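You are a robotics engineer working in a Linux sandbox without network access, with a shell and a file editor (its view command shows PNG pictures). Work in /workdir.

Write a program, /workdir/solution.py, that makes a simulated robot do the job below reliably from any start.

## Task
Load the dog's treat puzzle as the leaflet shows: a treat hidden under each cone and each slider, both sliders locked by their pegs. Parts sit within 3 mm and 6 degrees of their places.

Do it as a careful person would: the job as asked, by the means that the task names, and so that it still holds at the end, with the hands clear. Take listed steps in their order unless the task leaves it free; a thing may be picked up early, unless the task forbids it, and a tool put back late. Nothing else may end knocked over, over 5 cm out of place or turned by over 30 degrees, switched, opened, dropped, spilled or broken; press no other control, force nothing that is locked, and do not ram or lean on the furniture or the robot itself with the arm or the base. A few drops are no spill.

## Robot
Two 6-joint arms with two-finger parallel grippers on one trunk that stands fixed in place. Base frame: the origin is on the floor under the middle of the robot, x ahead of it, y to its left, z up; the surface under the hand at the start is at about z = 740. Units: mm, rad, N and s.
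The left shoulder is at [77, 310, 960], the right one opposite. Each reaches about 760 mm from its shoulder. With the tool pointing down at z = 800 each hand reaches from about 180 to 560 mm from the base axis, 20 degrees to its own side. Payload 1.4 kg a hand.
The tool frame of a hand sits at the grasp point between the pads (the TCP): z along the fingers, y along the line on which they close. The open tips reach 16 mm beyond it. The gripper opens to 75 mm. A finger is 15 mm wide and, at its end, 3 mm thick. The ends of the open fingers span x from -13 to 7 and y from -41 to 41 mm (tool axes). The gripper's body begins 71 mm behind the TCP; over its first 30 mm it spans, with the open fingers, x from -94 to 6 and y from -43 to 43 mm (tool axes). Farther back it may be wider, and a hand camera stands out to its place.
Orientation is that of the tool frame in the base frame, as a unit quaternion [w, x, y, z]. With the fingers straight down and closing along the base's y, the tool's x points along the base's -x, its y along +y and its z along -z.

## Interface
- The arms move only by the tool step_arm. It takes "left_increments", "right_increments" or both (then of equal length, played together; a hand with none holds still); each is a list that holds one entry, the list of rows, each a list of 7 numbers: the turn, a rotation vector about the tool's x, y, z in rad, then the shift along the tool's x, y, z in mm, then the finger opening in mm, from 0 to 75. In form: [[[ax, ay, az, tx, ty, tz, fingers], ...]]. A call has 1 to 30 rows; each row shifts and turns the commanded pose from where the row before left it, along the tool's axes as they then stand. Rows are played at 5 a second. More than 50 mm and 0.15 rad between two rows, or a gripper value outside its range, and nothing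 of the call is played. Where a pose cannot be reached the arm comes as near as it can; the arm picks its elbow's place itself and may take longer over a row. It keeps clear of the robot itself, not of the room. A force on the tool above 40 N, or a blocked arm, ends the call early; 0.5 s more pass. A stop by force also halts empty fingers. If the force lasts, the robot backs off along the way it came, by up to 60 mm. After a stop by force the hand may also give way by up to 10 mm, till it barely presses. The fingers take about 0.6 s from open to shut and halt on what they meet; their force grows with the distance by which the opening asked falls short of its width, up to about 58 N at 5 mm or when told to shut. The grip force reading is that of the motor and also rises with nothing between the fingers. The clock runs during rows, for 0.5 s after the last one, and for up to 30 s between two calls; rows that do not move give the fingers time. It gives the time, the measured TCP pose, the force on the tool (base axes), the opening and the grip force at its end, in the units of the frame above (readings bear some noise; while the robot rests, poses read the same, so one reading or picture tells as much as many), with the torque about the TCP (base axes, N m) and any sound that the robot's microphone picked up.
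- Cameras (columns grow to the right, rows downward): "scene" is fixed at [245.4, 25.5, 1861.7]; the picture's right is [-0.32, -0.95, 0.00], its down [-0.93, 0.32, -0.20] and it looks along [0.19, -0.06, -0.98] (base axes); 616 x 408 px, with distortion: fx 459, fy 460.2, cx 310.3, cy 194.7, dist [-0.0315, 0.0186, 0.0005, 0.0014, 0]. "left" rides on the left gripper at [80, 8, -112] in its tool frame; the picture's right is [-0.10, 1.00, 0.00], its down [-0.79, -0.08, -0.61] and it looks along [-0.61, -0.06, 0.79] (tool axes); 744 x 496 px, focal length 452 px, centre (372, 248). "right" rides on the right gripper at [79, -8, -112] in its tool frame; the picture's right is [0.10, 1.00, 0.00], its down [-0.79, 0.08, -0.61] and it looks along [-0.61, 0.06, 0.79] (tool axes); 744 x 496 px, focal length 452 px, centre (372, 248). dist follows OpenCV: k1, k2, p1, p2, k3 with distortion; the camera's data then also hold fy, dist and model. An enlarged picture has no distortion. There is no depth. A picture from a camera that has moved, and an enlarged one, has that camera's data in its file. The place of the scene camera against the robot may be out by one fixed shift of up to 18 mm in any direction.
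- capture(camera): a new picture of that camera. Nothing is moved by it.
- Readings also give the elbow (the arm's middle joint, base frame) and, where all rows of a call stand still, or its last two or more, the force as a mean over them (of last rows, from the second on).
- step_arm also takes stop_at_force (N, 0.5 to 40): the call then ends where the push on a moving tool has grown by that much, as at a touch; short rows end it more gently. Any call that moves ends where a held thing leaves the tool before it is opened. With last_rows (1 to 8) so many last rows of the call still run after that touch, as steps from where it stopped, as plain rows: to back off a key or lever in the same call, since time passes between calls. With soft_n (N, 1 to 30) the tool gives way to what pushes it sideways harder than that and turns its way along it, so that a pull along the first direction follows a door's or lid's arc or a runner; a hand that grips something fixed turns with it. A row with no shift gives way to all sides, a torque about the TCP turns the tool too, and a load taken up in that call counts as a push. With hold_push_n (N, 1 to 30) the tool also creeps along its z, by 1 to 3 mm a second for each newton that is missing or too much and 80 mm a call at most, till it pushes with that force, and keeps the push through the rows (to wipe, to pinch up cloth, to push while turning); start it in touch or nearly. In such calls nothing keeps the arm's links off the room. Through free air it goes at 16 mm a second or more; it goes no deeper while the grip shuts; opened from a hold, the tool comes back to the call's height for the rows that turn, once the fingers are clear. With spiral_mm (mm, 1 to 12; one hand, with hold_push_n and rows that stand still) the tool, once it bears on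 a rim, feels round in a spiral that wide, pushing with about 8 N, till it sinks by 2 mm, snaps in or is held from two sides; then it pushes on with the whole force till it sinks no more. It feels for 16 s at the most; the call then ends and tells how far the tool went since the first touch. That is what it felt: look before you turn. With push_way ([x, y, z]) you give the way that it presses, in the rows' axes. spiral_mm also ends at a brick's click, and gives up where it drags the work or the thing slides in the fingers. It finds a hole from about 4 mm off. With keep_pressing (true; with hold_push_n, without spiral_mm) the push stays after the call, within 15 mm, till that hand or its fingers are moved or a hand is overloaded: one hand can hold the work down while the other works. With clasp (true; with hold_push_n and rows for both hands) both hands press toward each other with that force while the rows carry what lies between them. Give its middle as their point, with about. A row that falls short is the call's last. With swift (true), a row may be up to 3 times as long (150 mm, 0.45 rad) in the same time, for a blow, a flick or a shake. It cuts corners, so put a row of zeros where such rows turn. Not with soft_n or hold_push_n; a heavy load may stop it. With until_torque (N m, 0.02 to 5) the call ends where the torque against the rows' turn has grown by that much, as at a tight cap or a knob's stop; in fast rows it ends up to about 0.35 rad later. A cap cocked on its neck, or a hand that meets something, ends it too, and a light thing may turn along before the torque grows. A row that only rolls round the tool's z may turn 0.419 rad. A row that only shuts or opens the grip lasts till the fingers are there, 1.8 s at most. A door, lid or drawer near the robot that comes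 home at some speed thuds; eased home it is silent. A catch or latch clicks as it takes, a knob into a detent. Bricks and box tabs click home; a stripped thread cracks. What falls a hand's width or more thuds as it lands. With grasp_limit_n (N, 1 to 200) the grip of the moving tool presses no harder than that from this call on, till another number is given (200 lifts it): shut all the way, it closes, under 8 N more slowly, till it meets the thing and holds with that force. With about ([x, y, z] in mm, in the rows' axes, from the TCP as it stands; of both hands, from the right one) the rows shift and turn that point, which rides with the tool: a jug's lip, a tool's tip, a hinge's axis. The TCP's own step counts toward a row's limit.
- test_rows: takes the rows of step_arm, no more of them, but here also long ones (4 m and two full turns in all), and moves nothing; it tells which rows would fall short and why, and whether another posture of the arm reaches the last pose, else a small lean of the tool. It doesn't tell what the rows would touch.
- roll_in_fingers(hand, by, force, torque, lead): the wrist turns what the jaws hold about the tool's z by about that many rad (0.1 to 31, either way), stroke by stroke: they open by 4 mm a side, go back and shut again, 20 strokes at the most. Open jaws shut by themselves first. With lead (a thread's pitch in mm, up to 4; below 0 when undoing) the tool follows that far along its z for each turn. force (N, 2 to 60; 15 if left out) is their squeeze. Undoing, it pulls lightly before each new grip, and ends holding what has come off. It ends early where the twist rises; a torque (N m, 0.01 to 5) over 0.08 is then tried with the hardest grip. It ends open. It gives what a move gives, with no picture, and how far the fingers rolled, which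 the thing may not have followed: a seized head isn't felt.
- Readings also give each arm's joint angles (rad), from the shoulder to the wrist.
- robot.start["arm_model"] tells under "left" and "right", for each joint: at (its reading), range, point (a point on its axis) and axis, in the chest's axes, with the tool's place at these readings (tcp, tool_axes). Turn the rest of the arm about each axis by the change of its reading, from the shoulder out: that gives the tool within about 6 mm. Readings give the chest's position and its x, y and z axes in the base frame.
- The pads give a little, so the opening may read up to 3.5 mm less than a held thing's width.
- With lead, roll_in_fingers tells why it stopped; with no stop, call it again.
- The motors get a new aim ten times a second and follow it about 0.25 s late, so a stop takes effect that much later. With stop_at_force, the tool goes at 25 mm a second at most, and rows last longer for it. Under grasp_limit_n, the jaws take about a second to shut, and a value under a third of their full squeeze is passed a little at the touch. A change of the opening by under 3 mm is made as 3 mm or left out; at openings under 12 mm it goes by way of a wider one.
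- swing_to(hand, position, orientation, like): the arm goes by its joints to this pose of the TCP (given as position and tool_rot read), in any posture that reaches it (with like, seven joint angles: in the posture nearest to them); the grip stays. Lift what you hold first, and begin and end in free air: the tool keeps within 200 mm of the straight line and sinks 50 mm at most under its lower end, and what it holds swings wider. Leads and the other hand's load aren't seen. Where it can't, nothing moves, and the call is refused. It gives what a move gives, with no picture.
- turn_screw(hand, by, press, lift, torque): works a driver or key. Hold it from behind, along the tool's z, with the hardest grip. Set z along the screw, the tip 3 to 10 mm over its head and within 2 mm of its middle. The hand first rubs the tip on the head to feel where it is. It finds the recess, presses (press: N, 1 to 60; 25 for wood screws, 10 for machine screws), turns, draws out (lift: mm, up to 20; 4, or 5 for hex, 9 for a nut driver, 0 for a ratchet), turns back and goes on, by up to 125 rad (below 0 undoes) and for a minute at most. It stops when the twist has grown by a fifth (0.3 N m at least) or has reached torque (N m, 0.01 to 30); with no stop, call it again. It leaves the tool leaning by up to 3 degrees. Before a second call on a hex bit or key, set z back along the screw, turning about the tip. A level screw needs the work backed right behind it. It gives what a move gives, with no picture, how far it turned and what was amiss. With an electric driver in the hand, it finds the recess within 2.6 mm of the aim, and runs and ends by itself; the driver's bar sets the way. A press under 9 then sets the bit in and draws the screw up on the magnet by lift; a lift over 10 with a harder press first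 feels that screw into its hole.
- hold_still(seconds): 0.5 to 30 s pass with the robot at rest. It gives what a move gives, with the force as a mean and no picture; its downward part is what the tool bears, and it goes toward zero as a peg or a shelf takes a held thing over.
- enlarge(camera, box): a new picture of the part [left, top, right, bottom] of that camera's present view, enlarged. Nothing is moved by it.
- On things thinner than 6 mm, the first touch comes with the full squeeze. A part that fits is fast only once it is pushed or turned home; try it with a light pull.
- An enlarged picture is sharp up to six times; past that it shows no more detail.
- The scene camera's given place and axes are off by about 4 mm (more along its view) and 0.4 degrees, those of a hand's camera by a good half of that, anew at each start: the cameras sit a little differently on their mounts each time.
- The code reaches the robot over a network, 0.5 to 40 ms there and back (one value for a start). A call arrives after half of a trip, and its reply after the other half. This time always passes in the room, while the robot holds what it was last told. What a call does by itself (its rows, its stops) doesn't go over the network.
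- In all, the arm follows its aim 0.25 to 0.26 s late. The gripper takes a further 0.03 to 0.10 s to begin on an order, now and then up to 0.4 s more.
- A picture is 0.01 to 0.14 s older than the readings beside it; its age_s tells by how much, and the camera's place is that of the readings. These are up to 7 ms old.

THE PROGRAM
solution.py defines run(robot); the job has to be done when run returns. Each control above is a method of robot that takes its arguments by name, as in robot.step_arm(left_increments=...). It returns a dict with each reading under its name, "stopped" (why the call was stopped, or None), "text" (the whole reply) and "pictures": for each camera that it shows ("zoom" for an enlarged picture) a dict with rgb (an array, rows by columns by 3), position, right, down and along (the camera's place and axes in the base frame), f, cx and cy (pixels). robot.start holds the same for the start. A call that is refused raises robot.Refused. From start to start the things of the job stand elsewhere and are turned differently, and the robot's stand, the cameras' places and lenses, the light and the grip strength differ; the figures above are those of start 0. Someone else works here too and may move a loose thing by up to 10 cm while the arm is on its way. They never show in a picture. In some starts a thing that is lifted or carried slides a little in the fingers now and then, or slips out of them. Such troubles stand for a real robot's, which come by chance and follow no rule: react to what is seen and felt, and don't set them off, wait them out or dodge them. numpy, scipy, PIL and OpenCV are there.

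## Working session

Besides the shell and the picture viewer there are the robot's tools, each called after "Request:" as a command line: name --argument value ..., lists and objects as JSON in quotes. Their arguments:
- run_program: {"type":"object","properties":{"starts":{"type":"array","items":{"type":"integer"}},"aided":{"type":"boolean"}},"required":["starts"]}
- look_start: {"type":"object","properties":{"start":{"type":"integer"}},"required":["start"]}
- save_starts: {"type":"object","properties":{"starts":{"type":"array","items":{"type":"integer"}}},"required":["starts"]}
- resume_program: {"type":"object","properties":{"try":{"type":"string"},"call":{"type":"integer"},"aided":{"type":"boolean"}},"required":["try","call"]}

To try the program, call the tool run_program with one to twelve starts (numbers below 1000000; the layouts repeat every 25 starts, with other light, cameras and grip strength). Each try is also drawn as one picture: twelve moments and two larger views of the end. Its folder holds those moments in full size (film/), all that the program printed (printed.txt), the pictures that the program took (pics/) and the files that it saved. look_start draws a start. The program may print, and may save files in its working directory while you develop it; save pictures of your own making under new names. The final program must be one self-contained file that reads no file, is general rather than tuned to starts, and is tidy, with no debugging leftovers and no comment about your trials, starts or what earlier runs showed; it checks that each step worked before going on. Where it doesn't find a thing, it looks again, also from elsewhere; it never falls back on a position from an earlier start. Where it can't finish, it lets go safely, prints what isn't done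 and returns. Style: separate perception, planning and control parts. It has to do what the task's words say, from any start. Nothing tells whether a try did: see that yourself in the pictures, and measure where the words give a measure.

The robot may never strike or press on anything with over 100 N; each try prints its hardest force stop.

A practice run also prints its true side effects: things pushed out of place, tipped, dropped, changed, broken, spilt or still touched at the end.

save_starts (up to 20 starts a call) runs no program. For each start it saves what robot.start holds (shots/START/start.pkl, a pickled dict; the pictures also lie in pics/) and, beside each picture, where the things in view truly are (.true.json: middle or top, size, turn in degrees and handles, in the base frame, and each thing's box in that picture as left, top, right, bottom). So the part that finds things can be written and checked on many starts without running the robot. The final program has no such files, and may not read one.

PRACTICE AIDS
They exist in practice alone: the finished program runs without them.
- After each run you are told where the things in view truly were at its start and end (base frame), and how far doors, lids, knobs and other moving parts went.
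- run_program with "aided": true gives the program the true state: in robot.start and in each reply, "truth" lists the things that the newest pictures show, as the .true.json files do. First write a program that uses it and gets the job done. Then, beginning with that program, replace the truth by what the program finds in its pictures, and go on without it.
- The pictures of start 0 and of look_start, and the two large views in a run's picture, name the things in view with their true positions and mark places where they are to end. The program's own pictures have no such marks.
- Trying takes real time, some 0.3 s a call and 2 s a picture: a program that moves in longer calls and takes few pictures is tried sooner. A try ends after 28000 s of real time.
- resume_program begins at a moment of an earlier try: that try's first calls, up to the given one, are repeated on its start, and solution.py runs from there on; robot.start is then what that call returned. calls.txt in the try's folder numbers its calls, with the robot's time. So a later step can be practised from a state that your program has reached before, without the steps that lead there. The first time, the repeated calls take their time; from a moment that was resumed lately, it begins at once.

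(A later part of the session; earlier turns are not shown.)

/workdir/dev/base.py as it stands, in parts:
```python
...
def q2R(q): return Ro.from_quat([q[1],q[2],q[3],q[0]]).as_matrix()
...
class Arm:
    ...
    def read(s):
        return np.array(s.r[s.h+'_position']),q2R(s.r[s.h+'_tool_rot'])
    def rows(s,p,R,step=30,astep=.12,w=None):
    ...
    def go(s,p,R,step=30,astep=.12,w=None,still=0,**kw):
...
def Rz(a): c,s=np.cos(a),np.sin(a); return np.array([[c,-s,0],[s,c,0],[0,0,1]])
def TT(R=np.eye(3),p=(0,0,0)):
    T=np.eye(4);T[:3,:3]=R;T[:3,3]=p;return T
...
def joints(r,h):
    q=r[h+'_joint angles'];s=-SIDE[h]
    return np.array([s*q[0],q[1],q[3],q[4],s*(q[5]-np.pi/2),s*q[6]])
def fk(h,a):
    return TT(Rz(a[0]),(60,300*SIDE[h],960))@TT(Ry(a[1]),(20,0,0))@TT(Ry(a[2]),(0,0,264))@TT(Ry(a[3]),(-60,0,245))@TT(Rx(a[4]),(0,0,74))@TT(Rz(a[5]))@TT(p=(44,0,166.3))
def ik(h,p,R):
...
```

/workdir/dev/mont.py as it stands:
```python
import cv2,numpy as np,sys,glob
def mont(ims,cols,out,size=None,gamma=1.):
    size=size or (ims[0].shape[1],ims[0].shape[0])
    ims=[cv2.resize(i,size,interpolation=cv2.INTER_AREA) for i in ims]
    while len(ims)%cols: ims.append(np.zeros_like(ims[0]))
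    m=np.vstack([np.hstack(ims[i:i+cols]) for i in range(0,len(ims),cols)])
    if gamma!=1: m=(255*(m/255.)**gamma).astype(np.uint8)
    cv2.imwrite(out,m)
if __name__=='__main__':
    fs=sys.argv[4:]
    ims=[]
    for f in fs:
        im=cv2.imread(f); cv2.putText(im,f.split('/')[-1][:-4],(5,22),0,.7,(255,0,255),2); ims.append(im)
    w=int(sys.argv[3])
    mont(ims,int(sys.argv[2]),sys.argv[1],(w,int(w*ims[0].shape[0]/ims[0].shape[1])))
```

```bash
cd /workdir; cat > dev/v0.py <<'EOF'
from base import *
import cv2
G=dict(cy=49.,cw=22.75,lw=17.75,xs=100.,xe=20.,wx=48.,px=89.5,wr=17.5,pr=11.5,ky=-51.,kx=95.,kr=24.5,ir=17.5,zs=23.,zf=22.,zw=8.,zw2=8.,H=33.,zl=29.,zp=6.)
def height(x,y,g):
    ax=np.abs(x);dy=np.abs(y-g['cy']);h=np.where((ax<160)&(np.abs(y)<100),g['H'],0.)
    h=np.where((ax>g['xe'])&(ax<160)&(dy<np.where(ax>g['xs'],g['cw'],g['lw'])),g['zf'],h)
    h=np.where(np.hypot(ax-g['wx'],dy)<g['wr'],g['zw2'],h);h=np.where(np.hypot(ax-g['px'],dy)<g['pr'],g['zp'],h)
    r=np.minimum(np.hypot(ax-g['kx'],y-g['ky']),np.hypot(x,y-g['ky']))
    return np.where(r<g['ir'],g['zw'],np.where(r<g['kr'],g['zs'],h))
def edges(g):
    P=[];N=[];K=[];ID=[]
    def line(a,b,n,count,k,i):
        t=(np.arange(count)+.5)/count
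        for s in (1,-1):
            m=np.array([s,1,1]);P.append((np.array(a)+np.outer(t,np.subtract(b,a)))*m);N.append(np.tile(np.array(n)*m,(count,1)));K.extend([k]*count);ID.extend([i]*count)
    def circ(x,y,z,r,count,k,i):
        t=np.arange(count)*2*np.pi/count;d=np.stack([np.cos(t),np.sin(t),0*t],1)
        P.append(d*r+[x,y,z]);N.append(-d);K.extend([k]*count);ID.extend([i]*count)
    H,cy,cw,lw=g['H'],g['cy'],g['cw'],g['lw']
    for s in (1,-1):
        line((0,s*100,H),(159,s*100,H),(0,s,0),32,0,0)
        line((g['xs']+1,cy+s*cw,H),(159,cy+s*cw,H),(0,-s,0),15,1,1)
        line((g['xe']+1,cy+s*lw,H),(g['xs']-1,cy+s*lw,H),(0,-s,0),20,1,2)
        line((g['xs'],cy+s*(lw+1),H),(g['xs'],cy+s*(cw-1),H),(1,0,0),2,1,3)
        line((g['xs']+3,cy+s*cw,g['zf']),(157,cy+s*cw,g['zf']),(0,-s,0),12,2,4)
        line((g['xe']+3,cy+s*lw,g['zl']),(g['xs']-2,cy+s*lw,g['zl']),(0,-s,0),12,3,14)
    line((160,-99,H),(160,cy-cw-1,H),(1,0,0),25,0,5);line((160,cy+cw+1,H),(160,99,H),(1,0,0),6,0,5)
    line((160,cy-cw+2,g['zf']),(160,cy+cw-2,g['zf']),(1,0,0),9,0,6)
    line((g['xe'],cy-lw+1,H),(g['xe'],cy+lw-1,H),(1,0,0),9,1,7)
    for s in (-1,0,1):
        circ(s*g['kx'],g['ky'],H,g['kr'],40,1,8);circ(s*g['kx'],g['ky'],g['zs'],g['ir'],30,1,9)
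        circ(s*g['kx'],g['ky'],g['zs'],g['kr'],30,2,10);circ(s*g['kx'],g['ky'],g['zw'],g['ir'],30,2,11)
        if s:
            circ(s*g['wx'],cy,g['zf'],g['wr'],30,1,12);circ(s*g['px'],cy,g['zf'],g['pr'],22,1,13);circ(s*g['wx'],cy,g['zw2'],g['wr'],30,2,15);circ(s*g['px'],cy,g['zp'],g['pr'],22,2,16)
    P=np.vstack(P);N=np.vstack(N).astype(float)
    return P,N,np.array(K),np.array(ID)
def visible(P,N,K,c,g):
    S=P+N*np.where(K>=2,.8,0)[:,None]+[0,0,.6]
    d=c-S; s=np.clip((g['H']-S[:,2])/np.maximum(d[:,2],1e-3),0,1)
    Q=S[:,None]+d[:,None]*(s[:,None]*np.linspace(0,1,12))[...,None]
    ok=np.all(height(Q[...,0],Q[...,1],g)<Q[...,2],1)
    return ok&((K<2)|(np.sum(N*d,1)>.35*np.hypot(d[:,0],d[:,1])))
class View:
    def __init__(s,pic):
        s.rgb=pic['rgb'].astype(np.float32);s.f=pic['f'];s.c=np.array([pic['cx'],pic['cy']])-.5
        R=np.stack([pic['right'],pic['down'],pic['along']],1);U,_,V=np.linalg.svd(R)
        s.T=TT(U@V,pic['position']);s.img=cv2.GaussianBlur(s.rgb,(0,0),.9)
        b=cv2.GaussianBlur(s.rgb,(0,0),1.3)+3
        s.a=np.log(b[...,0]/b[...,1]);s.b=np.log(b[...,1]/b[...,2]);s.L=np.log(b.mean(2))
        s.wood=(s.a>.05)&(s.a<.6)&(s.b>.2)&(s.b<1.1)
        dark=(b.max(2)<95)&(np.abs(s.a+s.b)<.45)
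        dark=cv2.morphologyEx(dark.astype(np.uint8),cv2.MORPH_OPEN,np.ones((5,5)))
        s.bad=cv2.dilate((dark|(s.a>.65)|(s.b<-.4)|(s.b>1.3)).astype(np.uint8),np.ones((9,9)))>0
    def px(s,X): return X[...,:2]/np.maximum(X[...,2:],1)*s.f+s.c
    def at(s,m,uv,fill=0):
        u=np.rint(uv[...,0]).astype(int);v=np.rint(uv[...,1]).astype(int);h,w=m.shape[:2]
        ins=(u>=3)&(u<w-3)&(v>=3)&(v<h-3)
        return np.where(ins,m[np.clip(v,0,h-1),np.clip(u,0,w-1)],fill)
def app(T,P): return P@T[:3,:3].T+T[:3,3]
def inv(T): return np.linalg.inv(T)
def twist(x): return TT(Ro.from_rotvec(x[:3]).as_matrix(),x[3:])
def setup(v,T,g):
    P,N,K,ID=edges(g);vis=visible(P,N,K,inv(T)[:3,3],g)
    X=app(T,P);uv=v.px(X);t=v.px(app(T,P+np.cross([0,0,1],N)*.2))-uv;n=np.stack([-t[:,1],t[:,0]],1);n/=np.linalg.norm(n,axis=1)[:,None]+1e-9
    n*=np.sign(np.sum(n*(v.px(app(T,P+N*.2))-uv),1))[:,None]
    return P,K,ID,X,uv,n,vis&(X[:,2]>20)
def search(v,uv,n,K,R):
    s=np.arange(-R-4,R+4.01,.5,dtype=np.float32);Q=(uv[:,None]+n[:,None]*s[:,None]).astype(np.float32)
    I=cv2.remap(v.img,Q[...,0],Q[...,1],cv2.INTER_CUBIC,borderMode=cv2.BORDER_REPLICATE)
    L=I.mean(2);C=I[...,0]-I[...,2]
    d=lambda A:A[:,6:-10+0][:,:] -A[:,10:-6]
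    m=L[:,8:-8]*0+L[:,3:-13]*.5+L[:,13:-3]*.5+8
    gl=d(L)/m;gc=d(C)/m
    g=np.where((K==0)[:,None],np.maximum(gc,gl*(gc>0)),np.where((K==1)[:,None],gl,np.abs(gl)))
    ok=~v.at(v.bad,Q[:,8:-8],True)&v.at(v.wood,Q[:,3:-13],False)&((K==0)[:,None]|v.at(v.wood,Q[:,13:-3],False))
    pk=np.zeros_like(ok);pk[:,1:-1]=(g[:,1:-1]>=g[:,:-2])&(g[:,1:-1]>g[:,2:])
    ss=s[8:-8];sc=np.where(ok&pk&(g>.035),np.minimum(g,.15)*np.exp(-.5*(ss/(R*.8))**2),0)
    j=np.clip(sc.argmax(1),1,len(ss)-2);i=np.arange(len(uv))
    den=g[i,j-1]-2*g[i,j]+g[i,j+1];off=ss[j]+.25*(g[i,j-1]-g[i,j+1])/np.minimum(den,-1e-6)
    return np.where(sc[i,j]>0,off,np.nan)
def jac(v,X,n):
    z=X[:,2];a=np.stack([n[:,0]/z,n[:,1]/z,-(n[:,0]*X[:,0]+n[:,1]*X[:,1])/z**2],1)*v.f
    return np.hstack([np.cross(X,a),a])
def refine(v,T,g,ranges=(16,12,8,6,4,3,2,2),kinds=(0,1)):
    for R in ranges:
        P,K,ID,X,uv,n,vis=setup(v,T,g);vis&=~v.at(v.bad,uv,True)&np.isin(K,kinds)
        if vis.sum()<20: return T,0,0,9
        r=search(v,uv[vis],n[vis],K[vis],R);ok=np.isfinite(r);J=jac(v,X[vis][ok],n[vis][ok]);r=r[ok];x=np.zeros(6)
        for it in range(4):
            w=1/(1+((r-J@x)/(R*.25))**2)**2
            x=np.linalg.solve(J.T@(J*w[:,None])+np.diag([400]*3+[.02]*3)*R,J.T@(w*r))
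        T=twist(x)@T
    e=np.abs(r-J@x);good=e<1
    return T,good.sum(),vis.sum(),np.sqrt(np.mean(e[good]**2)) if good.any() else 9
def coarse(v,T,g,rng):
    gx=cv2.Sobel(v.L,cv2.CV_32F,1,0)/8;gy=cv2.Sobel(v.L,cv2.CV_32F,0,1)/8
    cx=cv2.Sobel(v.a+v.b,cv2.CV_32F,1,0)/8;cy=cv2.Sobel(v.a+v.b,cv2.CV_32F,0,1)/8
    near=cv2.dilate(v.wood.astype(np.uint8),np.ones((5,5)))>0
    D=[]
    for k in (0,1):
        ux,uy=(cx,cy) if k==0 else (gx,gy)
        mag=np.hypot(ux,uy);ang=np.arctan2(-uy,-ux)
        for b in range(12):
            m=(mag>.022)&(np.cos(ang-b*np.pi/6)>.9)&near&~v.bad
            D.append(cv2.distanceTransform((~m).astype(np.uint8),cv2.DIST_L2,3))
    D=np.array(D)
    P,K,ID,X,uv,n,vis=setup(v,T,g);vis&=(K<2)&np.all((uv>-60)&(uv<[800,480]),1)
    X=X[vis][::2];b=(np.rint(np.arctan2(n[vis,1],n[vis,0])/(np.pi/6)).astype(int)%12+12*K[vis])[::2]
    sig=np.array([.05,.05,.04,8,8,8]);xs=rng.normal(size=(3000,6))*sig
    for it,tol in enumerate((16,12,9,7,5,4)):
        Y=np.einsum('hij,nj->hni',Ro.from_rotvec(xs[:,:3]).as_matrix(),X)+xs[:,None,3:];q=v.px(Y)
        u=np.clip(np.rint(q[...,0]).astype(int),0,743);w=np.clip(np.rint(q[...,1]).astype(int),0,495)
        sc=np.where(v.at(v.bad,q,True),.3,np.exp(-.5*(D[b[None],w,u]/tol)**2)).mean(1)
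        el=xs[np.argsort(-sc)[:40]]
        xs=np.vstack([el,el[rng.integers(0,40,900)]+.5*(el[rng.integers(0,40,900)]-el[rng.integers(0,40,900)])+rng.normal(size=(900,6))*sig*.03])
    return twist(el[0])@T
def draw(v,T,g,kinds=(0,1,2,3)):
    im=np.ascontiguousarray(v.rgb[...,::-1].astype(np.uint8));P,K,ID,X,uv,n,vis=setup(v,T,g)
    for p,k in zip(uv[vis],K[vis]):
        if k in kinds and np.abs(p).max()<2000: cv2.circle(im,tuple(np.rint(p*16).astype(int).tolist()),20,[(255,0,0),(0,255,0),(255,0,255),(0,255,255)][k],-1,cv2.LINE_AA,4)
    return im
EOF
cat > dev/a1.py <<'EOF'
from v0 import *
from mont import mont
rng=np.random.default_rng(0);out=[];ims=[]
for st in (1,5,9):
    log=pickle.load(open(f'../runs/006_start{st}/log.pkl','rb'))
    for e in log:
        if e[0]=='go': h,cmd,r=e[1],TT(e[3],e[2]),e[4];continue
        b=[t for t in e[1]['truth'] if 'board' in t['name']]
        if b: B=TT(Rz(np.radians(b[0]['yaw'])),b[0]['centre'][:2]+[740])
        if 'scene' in e[1]['pictures']: continue
        pic=e[1]['pictures'][h];v=View(pic);T0=inv(v.T)@B
        best=None
        for k in range(3):
            res=refine(v,coarse(v,T0,G,rng),G)
            if best is None or res[1]>best[1]: best=res
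            if res[1]>.7*res[2] and res[1]>80: break
        T,n,m,rms=best
        tool=TT(q2R(r[h+'_tool_rot']),r[h+'_position']);true=B@inv(T)@inv(v.T)@tool
        print(st,h,n,m,round(rms,2),true[:3,3]-tool[:3,3],np.degrees(Ro.from_matrix(true[:3,:3]@tool[:3,:3].T).as_rotvec()))
        out.append(dict(st=st,h=h,pic=pic,T=T,B=B,a=joints(r,h),tool=tool,cmd=cmd,n=n,m=m,r={k:x for k,x in r.items() if k!='truth'}))
        if len(out)%12==1: ims.append(draw(v,T,G))
pickle.dump(out,open('ds1.pkl','wb'));mont(ims,3,'/tmp/a.png',(620,413))
EOF
cd dev; time python3 a1.py > /tmp/o.txt; awk 'NR%3==0' /tmp/o.txt
```

```text
1 left 338 404 0.37 [ 4.39  4.47 -7.61] [ 2.71  0.36 -0.02]
1 left 335 438 0.42 [ 1.49  3.38 -4.56] [2.47 0.71 0.17]
1 left 282 343 0.39 [ 2.45  3.94 -4.21] [2.55 0.6  0.22]
1 left 401 482 0.44 [ 4.87  2.73 -4.95] [2.58 0.74 0.3 ]
1 left 230 305 0.36 [ 1.23  4.43 -3.45] [2.41 0.58 0.14]
1 left 333 460 0.36 [ 1.45  2.97 -5.33] [ 2.13  1.03 -0.01]
1 left 300 425 0.39 [ 2.67  3.95 -5.52] [2.03 1.02 0.22]
1 left 275 346 0.4 [ 2.35  3.58 -4.93] [3.   0.19 0.35]
1 right 348 449 0.39 [ 1.29 -1.33 -3.39] [-0.48  1.25  1.39]
1 right 367 429 0.45 [ 2.11 -1.79 -4.01] [-0.07  1.54  1.44]
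1 right 370 474 0.42 [ 0.79 -4.92 -3.77] [-0.7   1.54  1.58]
1 right 254 343 0.48 [ 2.32 -2.15 -3.93] [-0.6   1.17  1.28]
1 right 228 257 0.39 [ 3.47 -5.87 -3.25] [1.06 0.58 0.95]
1 right 412 499 0.44 [ 1.21 -1.87 -4.08] [-0.08  1.39  1.36]
1 right 289 380 0.4 [ 1.3  -6.95 -5.02] [-0.56  1.01  1.54]
1 right 372 428 0.38 [ 2.3  -5.95 -3.75] [1.07 1.07 1.57]
5 left 336 456 0.48 [ 7.18 15.97 -5.54] [ 3.51  2.63 -3.95]
5 left 373 463 0.47 [ 9.48 19.97 -9.43] [ 5.04  2.35 -3.88]
5 left 195 288 0.48 [10.89  8.73 -6.03] [ 3.48  2.74 -4.16]
5 left 297 389 0.42 [ 6.43 10.69 -8.4 ] [ 3.03  2.16 -3.79]
5 left 313 417 0.47 [ 9.31 11.58 -9.94] [ 3.41  1.17 -3.56]
5 left 330 410 0.4 [  9.33  24.12 -12.11] [ 4.18  1.72 -4.  ]
5 left 363 485 0.46 [ 7.3  18.09 -7.41] [ 4.32  2.51 -4.07]
5 left 269 375 0.4 [ 8.4  11.36 -8.  ] [ 3.57  1.75 -4.  ]
5 right 346 448 0.45 [-1.94  2.37  2.56] [-1.46 -0.52  0.44]
5 right 385 510 0.48 [-1.77  2.42  3.08] [-1.11 -0.2   0.6 ]
5 right 222 354 0.47 [-1.25  2.98  1.67] [-2.03 -0.93  0.06]
5 right 317 448 0.45 [-2.81  2.67  2.39] [-1.71 -0.65  0.47]
5 right 354 474 0.47 [-2.66  2.87  2.79] [-0.79 -0.74  0.75]
5 right 343 470 0.38 [1.85 2.67 0.53] [-1.92 -0.88  0.68]
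5 right 301 396 0.43 [ 3.6   3.96 -0.12] [-2.13 -1.57  0.79]
5 right 244 335 0.5 [-0.39  4.95  4.64] [-2.2  -0.12  0.25]
9 left 301 389 0.52 [ 1.4  10.98 -4.59] [1.83 2.92 2.87]
9 left 258 324 0.45 [ 5.22 12.21 -4.82] [2.36 2.27 3.45]
9 left 334 446 0.35 [ 5.89 11.1  -4.57] [2.14 1.86 3.3 ]
9 left 378 456 0.38 [ 4.18 10.29 -4.64] [1.93 2.09 3.12]
9 left 295 400 0.45 [ 4.89 13.63 -8.63] [2.81 2.2  3.31]
9 left 236 326 0.42 [ 1.84 12.13 -5.91] [2.68 2.5  3.04]
9 left 309 361 0.46 [ 0.55 10.7  -6.25] [1.62 3.15 2.58]
9 left 347 413 0.48 [-0.08 10.12 -5.24] [1.65 3.11 3.06]
9 right 181 386 0.42 [  1.   -12.78  -5.58] [-5.28  4.05  2.61]
9 right 204 411 0.42 [  2.11 -12.6   -2.73] [-3.47  2.95  3.34]
9 right 196 392 0.45 [  4.35 -11.28  -3.52] [-3.9   3.16  2.88]
9 right 177 375 0.44 [ 3.68 -6.26 -4.67] [-3.3   3.35  2.87]
9 right 113 326 0.42 [  9.38 -12.47   2.94] [-4.28  2.51  2.81]
9 right 256 420 0.41 [  3.42 -15.47  -4.84] [-5.38  3.5   3.04]
9 right 232 406 0.44 [ -0.73 -11.34  -3.78] [-4.12  3.73  2.88]
9 right 271 511 0.43 [  6.01 -18.52  -5.35] [-5.86  2.64  2.46]
real	1m17.682s
user	1m14.230s
sys	0m3.455s
```

View /tmp/a.png

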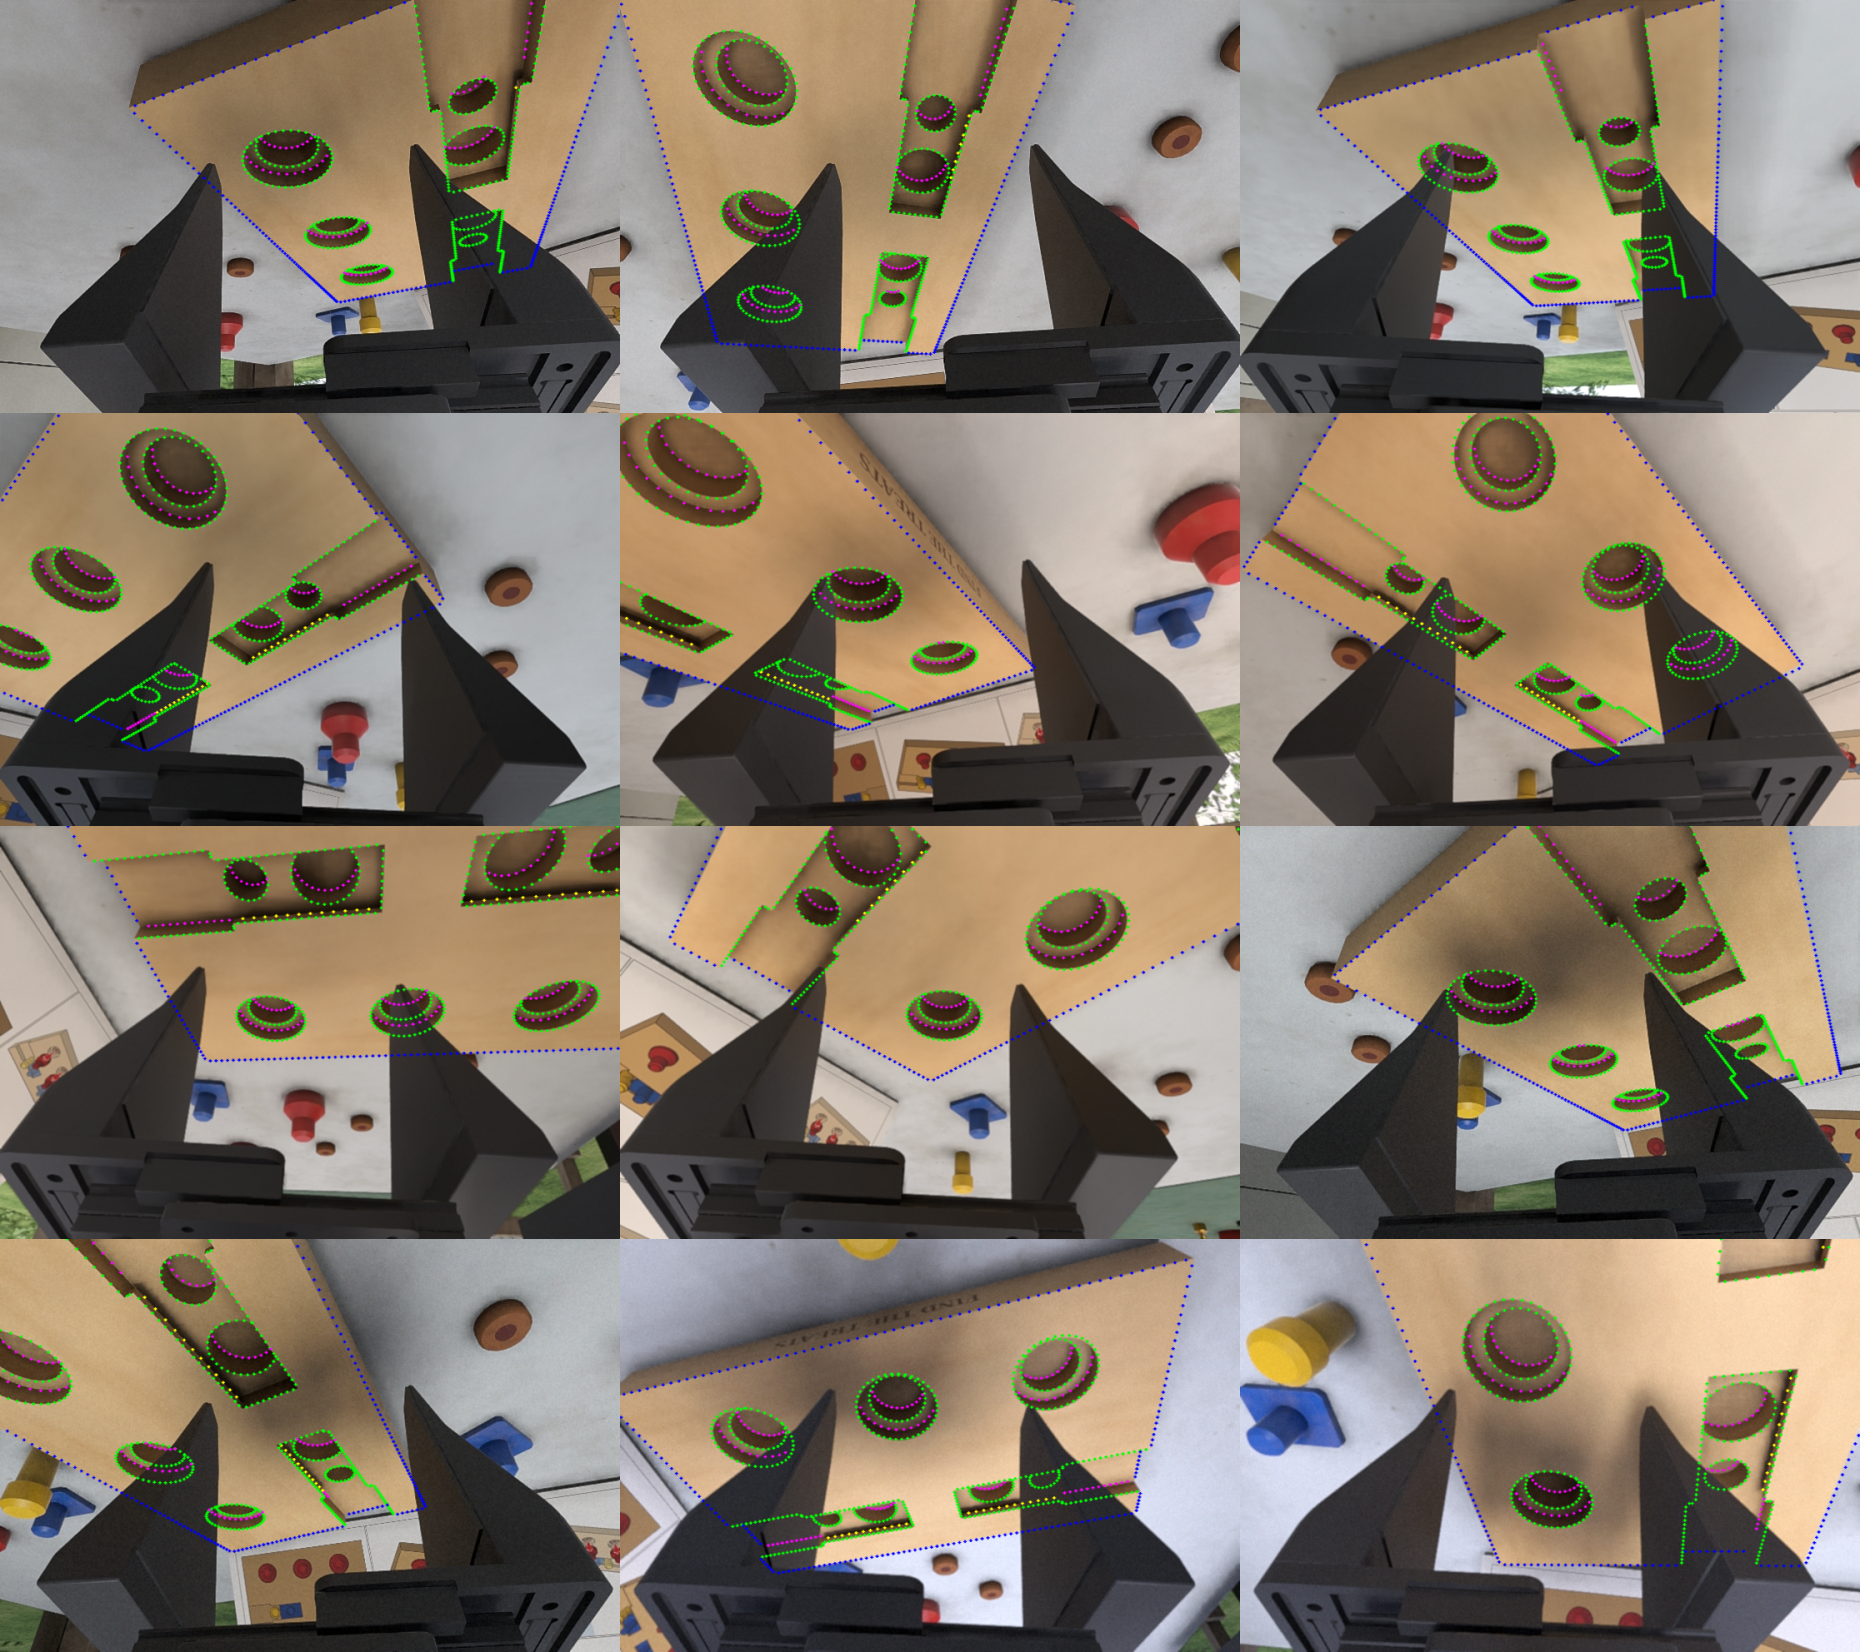

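```bash
cd /workdir/dev; cat > a2.py <<'EOF'
from v0 import *
D=pickle.load(open('ds1.pkl','rb'));D=[d for d in D if d['n']>150]
print(len(D))
V=[View(d['pic']) for d in D];g=dict(G);keys=[k for k in g if k!='H']
for it in range(5):
    A=np.zeros((len(keys),)*2);b=np.zeros(len(keys));res=[];ids=[]
    for d,v in zip(D,V):
        d['T'],d['n'],d['m'],d['rms']=refine(v,d['T'],g,(3,2));T=d['T']
        P,K,ID,X,uv,n,vis=setup(v,T,g);vis&=~v.at(v.bad,uv,True)
        r=search(v,uv[vis],n[vis],K[vis],4 if it<3 else 2);ok=np.isfinite(r);idx=np.where(vis)[0][ok];r=r[ok]
        J=jac(v,X[idx],n[idx]);Jg=np.stack([np.sum((v.px(app(T,edges({**g,k:g[k]+.05})[0][idx]))-uv[idx])*n[idx],1)/.05 for k in keys],1)
        w=1/(1+(r/(1.5 if it<3 else .6))**2)**2*np.where(K[idx]>=2,.1,1)
        H=np.linalg.inv(J.T@(J*w[:,None]));C=Jg.T@(J*w[:,None])
        A+=Jg.T@(Jg*w[:,None])-C@H@C.T;b+=Jg.T@(w*r)-C@H@J.T@(w*r);res+=list(r);ids+=list(ID[idx])
    x=np.linalg.solve(A+np.eye(len(keys))*.01,b)
    for k,e in zip(keys,x): g[k]+=e
    print({k:round(float(g[k]),2) for k in keys},np.mean([d['rms'] for d in D]))
res=np.array(res);ids=np.array(ids)
print([(i,int((ids==i).sum()),round(float(np.median(res[ids==i])),2)) for i in range(17) if (ids==i).any()])
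pickle.dump(D,open('ds1b.pkl','wb'))
EOF
time python3 a2.py
cat > a3.py <<'EOF'
from v0 import *
from scipy.optimize import least_squares
D=pickle.load(open('ds1b.pkl','rb'))
def lever(h,a):
    F=[TT(Rz(a[0]),(60,300*SIDE[h],960))]
    for M in (TT(Ry(a[1]),(20,0,0)),TT(Ry(a[2]),(0,0,264)),TT(Ry(a[3]),(-60,0,245)),TT(Rx(a[4]),(0,0,74)),TT(Rz(a[5]))): F.append(F[-1]@M)
    ax=[F[0][:3,2],F[1][:3,1],F[2][:3,1],F[3][:3,1],F[4][:3,0],F[5][:3,2]]
    ms=[(1,app(F[1],np.array([0,0,132.])),1.2),(2,app(F[2],np.array([-50,0,130.])),1.),(3,F[4][:3,3],.7),(5,app(F[5],np.array([0,0,80.])),.9)]
    return np.array([sum(m*9.8*np.cross(p-F[j][:3,3],[0,0,-1])@ax[j] for k,p,m in ms if k>=j)/1000 for j in range(6)])
for st in (1,5,9):
  for h in SIDE:
    S=[d for d in D if d['st']==st and d['h']==h]
    for d in S:
        v=d['pic'];R=np.stack([v['right'],v['down'],v['along']],1);U,_,W=np.linalg.svd(R);d['cam']=TT(U@W,v['position']);d['tau']=lever(h,d['a']);d['ai']=ik(h,d['tool'][:3,3],d['tool'][:3,:3])
        if d['ai'] is None: d['ai']=d['a']
    M=np.mean([inv(d['tool'])@d['cam'] for d in S],0);U,_,W=np.linalg.svd(M[:3,:3]);M[:3,:3]=U@W
    for mode in (0,1):
        def f(x):
            o=[]
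            for d in S:
                dq=x[:6]+mode*x[15:21]*d['tau']
                cam=fk(h,d['ai']+dq)@inv(fk(h,d['ai']))@d['cam']@twist(x[6:12])
                B=d['B']@TT(Rz(x[12]),[x[13],x[14],0])
                E=inv(cam@inv(M))@(B@inv(d['T'])@inv(M))
                o+=list(Ro.from_matrix(E[:3,:3]).as_rotvec()*200)+list(E[:3,3])
            return np.array(o+list(x/np.array([.1]*6+[.006]*3+[3]*3+[.005,.4,.4]+[.02]*6)*.4))
        s=least_squares(f,np.zeros(21),loss='soft_l1');e=s.fun[:-21].reshape(-1,6)
        print(st,h,len(S),'rms',np.degrees(e[:,:3].std(0)/200),e[:,3:].std(0),'dq',np.degrees(s.x[:6]),'cam',np.degrees(s.x[6:9]),s.x[9:12],'k',np.degrees(s.x[15:])*mode)
    print(M[:3].round(4).tolist()) if st==1 else 0
EOF
python3 a3.py
```

```text
138
{'cy': 49.85, 'cw': 22.68, 'lw': 17.61, 'xs': 100.09, 'xe': 19.82, 'wx': 47.97, 'px': 89.93, 'wr': 17.27, 'pr': 11.34, 'ky': -50.1, 'kx': 94.97, 'kr': 24.25, 'ir': 17.22, 'zs': 22.11, 'zf': 21.96, 'zw': 8.33, 'zw2': 8.27, 'zl': 29.07, 'zp': 7.02} 0.4158748519527527
{'cy': 49.97, 'cw': 22.68, 'lw': 17.6, 'xs': 100.1, 'xe': 19.81, 'wx': 47.98, 'px': 89.97, 'wr': 17.24, 'pr': 11.34, 'ky': -49.99, 'kx': 94.97, 'kr': 24.25, 'ir': 17.25, 'zs': 21.99, 'zf': 21.97, 'zw': 8.3, 'zw2': 8.3, 'zl': 29.06, 'zp': 7.86} 0.22397546765774967
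{'cy': 49.98, 'cw': 22.68, 'lw': 17.6, 'xs': 100.1, 'xe': 19.81, 'wx': 47.98, 'px': 89.97, 'wr': 17.24, 'pr': 11.34, 'ky': -49.98, 'kx': 94.97, 'kr': 24.25, 'ir': 17.26, 'zs': 21.97, 'zf': 21.97, 'zw': 8.29, 'zw2': 8.31, 'zl': 29.06, 'zp': 8.26} 0.21024253745865448
{'cy': 49.98, 'cw': 22.68, 'lw': 17.61, 'xs': 100.1, 'xe': 19.8, 'wx': 47.98, 'px': 89.97, 'wr': 17.24, 'pr': 11.34, 'ky': -49.98, 'kx': 94.97, 'kr': 24.25, 'ir': 17.26, 'zs': 21.98, 'zf': 21.97, 'zw': 8.31, 'zw2': 8.31, 'zl': 29.05, 'zp': 8.34} 0.209847747378635
{'cy': 49.98, 'cw': 22.68, 'lw': 17.62, 'xs': 100.1, 'xe': 19.8, 'wx': 47.98, 'px': 89.97, 'wr': 17.25, 'pr': 11.34, 'ky': -49.98, 'kx': 94.97, 'kr': 24.25, 'ir': 17.26, 'zs': 21.98, 'zf': 21.98, 'zw': 8.31, 'zw2': 8.31, 'zl': 29.04, 'zp': 8.36} 0.2095701024688873
[(0, 8780, 0.0), (1, 3860, 0.02), (2, 7547, 0.01), (3, 671, 0.03), (4, 1422, -0.29), (5, 3277, 0.01), (6, 928, 0.03), (7, 1706, 0.03), (8, 10953, 0.05), (9, 5925, 0.01), (10, 3389, -0.4), (11, 2526, -0.02), (12, 4019, 0.02), (13, 3651, 0.04), (14, 1529, -0.03), (15, 1973, -0.0), (16, 1040, -0.06)]
1 left 24 rms [0.08 0.11 0.16] [0.67 0.71 0.68] dq [ 0.26  1.   -0.18  1.07 -0.83 -0.37] cam [0.24 0.01 0.05] [-1.04  3.65  0.83] k [0. 0. 0. 0. 0. 0.]
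1 left 24 rms [0.08 0.07 0.15] [0.59 0.69 0.58] dq [ 0.26  1.87 -1.2   1.46 -0.83 -0.46] cam [0.19 0.03 0.07] [-1.1   2.58  1.95] k [-0.   -0.06  0.08  0.44  0.36  0.  ]
[[-0.0975, -0.7871, -0.609, 79.357], [0.9952, -0.0778, -0.0588, 8.4276], [-0.0011, -0.6118, 0.791, -112.2986]]
1 right 24 rms [0.05 0.19 0.1 ] [0.54 0.59 0.47] dq [-0.29  0.22  0.77  0.43 -0.3  -1.81] cam [-0.13  0.04  0.03] [-0.5   0.98  1.08] k [0. 0. 0. 0. 0. 0.]
1 right 24 rms [0.07 0.09 0.11] [0.44 0.62 0.4 ] dq [-0.29  0.75 -0.77  0.97 -0.31 -1.67] cam [-0.19  0.02  0.02] [-0.56 -0.08  2.69] k [-0.   -0.04  0.16  0.49  0.64  0.  ]
[[0.0973, -0.7866, -0.6097, 80.2964], [0.9953, 0.0765, 0.0602, -8.2635], [-0.0007, -0.6127, 0.7903, -111.9405]]
5 left 24 rms [0.49 0.32 0.17] [1.91 2.09 2.76] dq [ 1.43  1.96 -1.25  3.6  -0.11  4.19] cam [0.04 0.32 0.22] [1.06 1.55 0.48] k [0. 0. 0. 0. 0. 0.]
5 left 24 rms [0.49 0.31 0.16] [1.64 1.98 2.73] dq [ 1.41  1.63 -1.86  4.03 -0.12  4.12] cam [-0.02  0.33  0.23] [ 0.72 -0.38  2.57] k [-0.    0.03 -0.01  1.06  0.23  0.  ]
5 right 24 rms [0.11 0.18 0.14] [0.65 0.64 0.57] dq [ 0.31  0.08  0.44 -0.34  1.33 -0.09] cam [-0.24 -0.05 -0.18] [ 3.77  4.15 -1.7 ] k [0. 0. 0. 0. 0. 0.]
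5 right 24 rms [0.08 0.1  0.15] [0.51 0.55 0.56] dq [ 0.33 -0.11 -0.6   0.01  1.3  -0.02] cam [-0.23 -0.1  -0.21] [ 3.68  2.75 -0.26] k [-0.    0.    0.16  0.53  0.18  0.  ]
9 left 24 rms [0.12 0.17 0.21] [0.7  0.96 0.98] dq [ 1.09  0.89 -0.14  2.28 -0.25 -2.79] cam [ 0.07  0.05 -0.04] [0.8  1.24 0.5 ] k [0. 0. 0. 0. 0. 0.]
9 left 24 rms [0.14 0.16 0.2 ] [0.68 0.84 0.94] dq [ 1.09  0.07  1.25  2.41 -0.28 -2.78] cam [ 0.06  0.02 -0.06] [ 0.75 -0.36  1.88] k [-0.    0.05 -0.29  0.74 -0.06  0.  ]
9 right 18 rms [0.44 1.45 0.16] [8.63 2.29 4.41] dq [ 0.25  1.46 -1.49  4.92  2.14 -2.87] cam [-0.11  0.01  0.03] [-1.03 -0.53  0.31] k [0. 0. 0. 0. 0. 0.]
9 right 18 rms [0.43 1.51 0.16] [8.65 2.18 4.48] dq [ 0.23  1.62 -1.54  5.36  2.11 -2.76] cam [-0.18 -0.03  0.01] [-1.09 -2.04  1.95] k [-0.   -0.01 -0.12  1.09  0.34  0.  ]
real	0m22.405s
user	0m20.585s
sys	0m1.983s
```

```bash
cd /workdir/dev; cat >> a3.py <<'EOF'
    if (st,h) in ((5,'left'),(9,'left'),(9,'right')):
        x=s.x;prev=None
        for d in S[:16] if st==5 else S[-10:]:
            B=d['B']@TT(Rz(x[12]),[x[13],x[14],0]);true=B@inv(d['T'])@inv(twist(x[6:12]))@inv(d['cam'])@fk(h,d['ai'])
            at=ik(h,true[:3,3],true[:3,:3])
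            if at is not None and prev is not None: print('   ',np.degrees(at-d['ai']-x[:6]).round(1),'tau',d['tau'][1:].round(1),'dir',np.sign(d['ai']-prev).astype(int))
            prev=d['ai']
EOF
python3 a3.py | tail -42 | cut -c1-150; python3 - <<'EOF'
import sys; sys.path.insert(0,'/workdir/dev')
from base import *
log=pickle.load(open('/workdir/runs/006_start9/log.pkl','rb'))
G=[e for e in log if e[0]=='go']
for e in G[-7:-3]: print(e[2],np.degrees(ik('right',e[2],e[3])),np.degrees(joints(e[4],'right')),[k for k in e[4] if k not in G[0][4]])
print(G[-5][4]['text'][-700:])
EOF
```

```text
1 right 24 rms [0.07 0.09 0.11] [0.44 0.62 0.4 ] dq [-0.29  0.75 -0.77  0.97 -0.31 -1.67] cam [-0.19  0.02  0.02] [-0.56 -0.08  2.69] k [-0.   -0.04  
[[0.0973, -0.7866, -0.6097, 80.2964], [0.9953, 0.0765, 0.0602, -8.2635], [-0.0007, -0.6127, 0.7903, -111.9405]]
5 left 24 rms [0.49 0.32 0.17] [1.91 2.09 2.76] dq [ 1.43  1.96 -1.25  3.6  -0.11  4.19] cam [0.04 0.32 0.22] [1.06 1.55 0.48] k [0. 0. 0. 0. 0. 0.]
5 left 24 rms [0.49 0.31 0.16] [1.64 1.98 2.73] dq [ 1.41  1.63 -1.86  4.03 -0.12  4.12] cam [-0.02  0.33  0.23] [ 0.72 -0.38  2.57] k [-0.    0.03 -0
    [ 0.   0.   0.7 -0.1  0.2  0.3] tau [10.1  5.5  0.7  0.1  0. ] dir [-1 -1  1 -1 -1  1]
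    [-0.1  0.2 -0.1  0.2  0.  -0.2] tau [12.2  5.4  0.1  0.   0. ] dir [ 1  1 -1  1  1  1]
    [ 0.1  0.6 -0.2  0.3  0.1  0.2] tau [11.6  5.5  0.2  0.2  0. ] dir [-1 -1  1 -1 -1 -1]
    [-0.   1.  -1.5  0.7  0.  -0.2] tau [12.   5.2 -0.1  0.   0. ] dir [ 1  1 -1  1  1  1]
    [ 0.1  0.5 -0.1  0.3  0.   0.1] tau [11.4  5.5  0.3  0.1 -0. ] dir [-1 -1  1 -1 -1 -1]
    [-0.1  0.2 -0.   0.3  0.  -0.1] tau [11.2  5.4  0.2 -0.  -0. ] dir [ 1 -1  1  1  1  1]
    [ 0.1  0.6 -0.5  0.4 -0.   0. ] tau [12.2  5.4  0.1  0.2  0. ] dir [-1  1 -1  1 -1 -1]
    [-0.   0.8 -1.   0.7  0.  -0.1] tau [11.4  5.2 -0.   0.   0. ] dir [ 1 -1  1 -1  1  1]
    [-0.  -0.   1.9  0.1  0.1  0.1] tau [13.   5.6  0.3 -0.   0. ] dir [ 1  1 -1  1  1 -1]
    [ 0.2  1.6 -3.9  1.6 -0.  -0.1] tau [12.4  5.3 -0.   0.1 -0. ] dir [-1 -1  1  1 -1  1]
    [-0.   0.1  0.   0.4 -0.  -0. ] tau [12.2  5.7  0.4 -0.1 -0. ] dir [ 1 -1  1 -1  1 -1]
    [-0.   0.7 -0.8  0.6  0.1  0. ] tau [12.5  5.5  0.2  0.   0. ] dir [-1  1 -1  1 -1 -1]
    [ 0.2  0.8 -0.9  0.6  0.1 -0.1] tau [11.4  5.3  0.  -0.  -0. ] dir [-1 -1  1 -1  1  1]
    [ 0.1  0.4 -0.3  0.6 -0.2  0.2] tau [11.5  5.7  0.5 -0.1  0. ] dir [ 1 -1  1 -1  1  1]
    [ 0.1  0.2  0.5 -0.   0.1  0.3] tau [ 9.2  5.3  0.5 -0.   0. ] dir [-1 -1  1 -1 -1 -1]
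5 right 24 rms [0.11 0.18 0.14] [0.65 0.64 0.57] dq [ 0.31  0.08  0.44 -0.34  1.33 -0.09] cam [-0.24 -0.05 -0.18] [ 3.77  4.15 -1.7 ] k [0. 0. 0. 0. 0
5 right 24 rms [0.08 0.1  0.15] [0.51 0.55 0.56] dq [ 0.33 -0.11 -0.6   0.01  1.3  -0.02] cam [-0.23 -0.1  -0.21] [ 3.68  2.75 -0.26] k [-0.    0.    
9 left 24 rms [0.12 0.17 0.21] [0.7  0.96 0.98] dq [ 1.09  0.89 -0.14  2.28 -0.25 -2.79] cam [ 0.07  0.05 -0.04] [0.8  1.24 0.5 ] k [0. 0. 0. 0. 0. 0.
9 left 24 rms [0.14 0.16 0.2 ] [0.68 0.84 0.94] dq [ 1.09  0.07  1.25  2.41 -0.28 -2.78] cam [ 0.06  0.02 -0.06] [ 0.75 -0.36  1.88] k [-0.    0.05 -0
    [ 0.   0.6 -1.4 -0.1 -0.2 -0. ] tau [11.8  5.7  0.4  0.1 -0. ] dir [-1 -1  1 -1  1  1]
    [ 0.1  0.4 -1.5  0.2  0.1 -0.1] tau [12.9  5.5  0.2 -0.1 -0. ] dir [ 1  1 -1  1  1  1]
    [-0.1  0.9 -2.   0.4 -0.1 -0. ] tau [12.3  5.4  0.1 -0.1 -0. ] dir [-1 -1  1 -1 -1  1]
    [ 0.1  0.6 -1.4  0.1  0.  -0. ] tau [10.7  5.4  0.3 -0.   0. ] dir [-1 -1  1 -1 -1 -1]
    [-0.1  0.5 -1.6  0.2  0.1  0.1] tau [12.2  5.8  0.5  0.   0. ] dir [ 1  1 -1 -1 -1 -1]
    [-0.1  0.3 -1.2  0.1 -0.   0.2] tau [ 9.6  5.4  0.6 -0.1  0. ] dir [ 1 -1  1 -1  1  1]
    [ 0.1  0.5 -1.3  0.  -0.   0. ] tau [11.1  5.5  0.3  0.1 -0. ] dir [-1  1 -1  1 -1 -1]
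    [-0.1  0.5 -1.7  0.4 -0.2 -0.1] tau [12.2  5.7  0.4 -0.1  0. ] dir [ 1 -1  1 -1  1 -1]
9 right 18 rms [0.44 1.45 0.16] [8.63 2.29 4.41] dq [ 0.25  1.46 -1.49  4.92  2.14 -2.87] cam [-0.11  0.01  0.03] [-1.03 -0.53  0.31] k [0. 0. 0. 0. 0
9 right 18 rms [0.43 1.51 0.16] [8.65 2.18 4.48] dq [ 0.23  1.62 -1.54  5.36  2.11 -2.76] cam [-0.18 -0.03  0.01] [-1.09 -2.04  1.95] k [-0.   -0.01 -
    [-0.  -0.3  3.8  0.2 -0.4  0.1] tau [13.   5.6  0.3 -0.1 -0. ] dir [ 1  1 -1  1  1  1]
    [-0.1 -0.1 -2.3  0.6 -0.2  0. ] tau [11.1  5.4  0.1  0.  -0. ] dir [ 1 -1  1 -1 -1 -1]
    [-0.  -0.3  0.1 -0.1 -0.1 -0.3] tau [ 8.1  5.3  0.5  0.  -0. ] dir [ 1 -1  1 -1 -1  1]
    [-0.2  0.1 -0.1 -0.6 -0.  -0.2] tau [ 9.3  5.  -0.  -0.2 -0. ] dir [ 1  1 -1  1  1  1]
    [ 0.1  0.1 -1.3  0.6  0.   0. ] tau [11.1  5.2  0.   0.1  0. ] dir [-1  1 -1  1 -1 -1]
    [-0.   0.4 -1.8  0.7 -0.2  0.2] tau [12.1  5.4  0.1 -0.1 -0. ] dir [ 1  1 -1  1  1  1]
    [ 0.3 -1.3  1.5 -1.3 -0.2  0.3] tau [12.6  5.4  0.1  0.  -0. ] dir [-1  1 -1  1 -1 -1]
    [-0.3 -0.3 -4.3 -0.5  0.  -0.3] tau [ 6.1  5.1  0.5  0.  -0. ] dir [ 1 -1  1 -1  1 -1]
    [-0.3 -0.2 -0.  -0.1 -0.1 -0.3] tau [ 9.   5.2  0.4 -0.2 -0. ] dir [ 1  1 -1  1  1  1]
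[ 378.4  -174.09  844.74] [ 23.8   23.04 107.52  43.34  -5.68 -42.74] [ 23.72  23.32 107.09  44.    -6.   -42.69] ["right joints allow a turn about the tool's z of"]
[492.41 -83.97 842.48] [24.35 54.46 55.25 67.71  7.9  71.88] [24.18 54.37 55.18 67.61  7.52 71.39] ["right joints allow a turn about the tool's z of"]
[ 482.75 -131.45  875.09] [18.59 59.69 39.4  82.57 -0.97 30.32] [18.51 59.87 38.9  77.12 -1.08 30.42] ["right joints allow a turn about the tool's z of"]
[ 310.24 -153.55  843.44] [ 30.34   6.35 130.12  26.46  -0.01  -0.05] [ 30.19   6.47 129.2   27.62  -0.22   0.29] ["right joints allow a turn about the tool's z of"]
921, 0.002]
left_contact_force: [0.3, -0.6, -0.2]
left_wrist_torque: [0.0, -0.02, -0.02]
left_width: 75.0
left_grasp_force: 0.1
left_joint angles: [-0.984, 0.112, 0.0, 1.627, 1.396, 1.571, -0.18]
left_elbow: [87.0, 341.0, 1222.1]
right_position: [505.8, -124.0, 871.8]
right_tool_rot: [0.028, 0.104, 0.994, 0.023]
right_contact_force: [3.1, 1.7, -0.8]
right_wrist_torque: [0.1, -0.35, -0.02]
right_width: 75.0
right_grasp_force: 0.0
right_joint angles: [0.323, 1.045, 0.0, 0.679, 1.346, 1.552, 0.531]
right_elbow: [296.0, -221.1, 1091.9]
right joints allow a turn about the tool's z of: [1.571, -2.618]
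chest position: [0.0, 0.1, 960.1]
chest axes: [[1.0, 0.0, 0.0], [0.0, 1.0, 0.0], [0.0, 0.0, 1.0]]
```

```bash
cd /workdir/dev; sed -i '/if (st,h) in/,$d' a3.py; cat >> a3.py <<'EOF'
    print('   pos',np.linalg.norm(e[:,3:],axis=1).round(1),'\n   n',[int(d['n']) for d in S])
EOF
python3 a3.py | grep -A1 pos | cut -c1-150; cd ..; cat > solution.py <<'EOF'
import sys; sys.path.insert(0,'/workdir/dev')
from base import *
def run(robot):
    log=[]
    a=Arm(robot,'right',log)
    G=[e for e in pickle.load(open('/workdir/runs/006_start9/log.pkl','rb')) if e[0]=='go']
    for e in G[-6:-4]:
        a.go(e[2],e[3],still=1);print(np.degrees(joints(a.r,'right')))
    a.go(a.p,a.R,still=5);print(np.degrees(joints(a.r,'right')))
    print(robot.test_rows(right_increments=[[[0,0,0,0,0,0,75]]])['text'])
    for d in (-5,-5,10,10):
        a.go(a.p+[0,0,d],a.R,still=1);print(np.degrees(joints(a.r,'right')),np.degrees(ik('right',a.p,a.R)))
    for q4 in (70,76,80,84):
        T=fk('right',np.radians([18,50,50,q4,0,0]));a.go(T[:3,3],T[:3,:3],still=1);print(np.degrees(joints(a.r,'right')),a.r['right_wrist_torque'])
EOF
```

```text
   pos [0.9 0.8 1.  1.7 1.2 0.6 0.7 0.6 1.1 1.  1.1 0.9 0.5 0.9 1.4 0.8 0.7 1.6 1.6 1.6 0.5 0.6 1.4 1.2] 
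   n [424, 401, 391, 432, 365, 417, 458, 373, 334, 331, 422, 470, 470, 306, 295, 365, 371, 443, 439, 485, 398, 456, 470, 341]
--
   pos [0.5 0.6 0.7 0.5 0.4 0.4 1.  0.6 1.3 0.5 0.7 0.8 1.1 0.7 0.8 0.7 1.6 1.  0.2 0.6 0.5 1.6 0.3 1.4] 
   n [441, 314, 433, 369, 415, 413, 402, 447, 457, 382, 442, 334, 369, 409, 256, 404, 450, 486, 404, 283, 367, 470, 397, 413]
--
   pos [ 1.   1.2  1.7  1.4  1.6  1.5  0.8  1.3  1.1  7.9  8.3  1.7  1.2  1.3  1.3  2.2 12.6  2.9  0.9  2.1  1.1  3.3  0.6  0.7] 
   n [310, 370, 421, 457, 348, 446, 335, 378, 259, 420, 358, 360, 438, 418, 402, 288, 377, 400, 359, 442, 461, 387, 256, 352]
--
   pos [0.9 0.6 0.8 0.5 0.9 0.7 1.7 0.9 1.6 1.4 0.4 0.2 0.5 0.8 0.6 0.3 1.3 1.1 0.6 0.3 1.3 1.  0.5 1.2] 
   n [409, 324, 431, 441, 299, 496, 391, 282, 337, 368, 333, 427, 308, 380, 452, 432, 338, 451, 325, 293, 379, 304, 354, 319]
--
   pos [1.2 2.5 1.4 0.4 0.5 1.5 0.8 1.6 0.9 1.1 1.4 1.2 2.3 0.5 2.5 1.3 1.9 0.3 0.8 2.  0.8 1.1 1.5 1.4] 
   n [464, 388, 358, 374, 418, 318, 320, 404, 424, 294, 349, 431, 403, 454, 382, 400, 322, 299, 255, 382, 339, 504, 228, 388]
--
   pos [ 2.   1.9  1.5  0.7  1.5  1.4  1.5  0.7  1.8 23.5  8.7  2.3  3.6  1.9  2.   3.2 33.5  3. ] 
   n [247, 265, 259, 309, 262, 297, 229, 242, 219, 211, 262, 307, 345, 245, 310, 195, 297, 349]
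```

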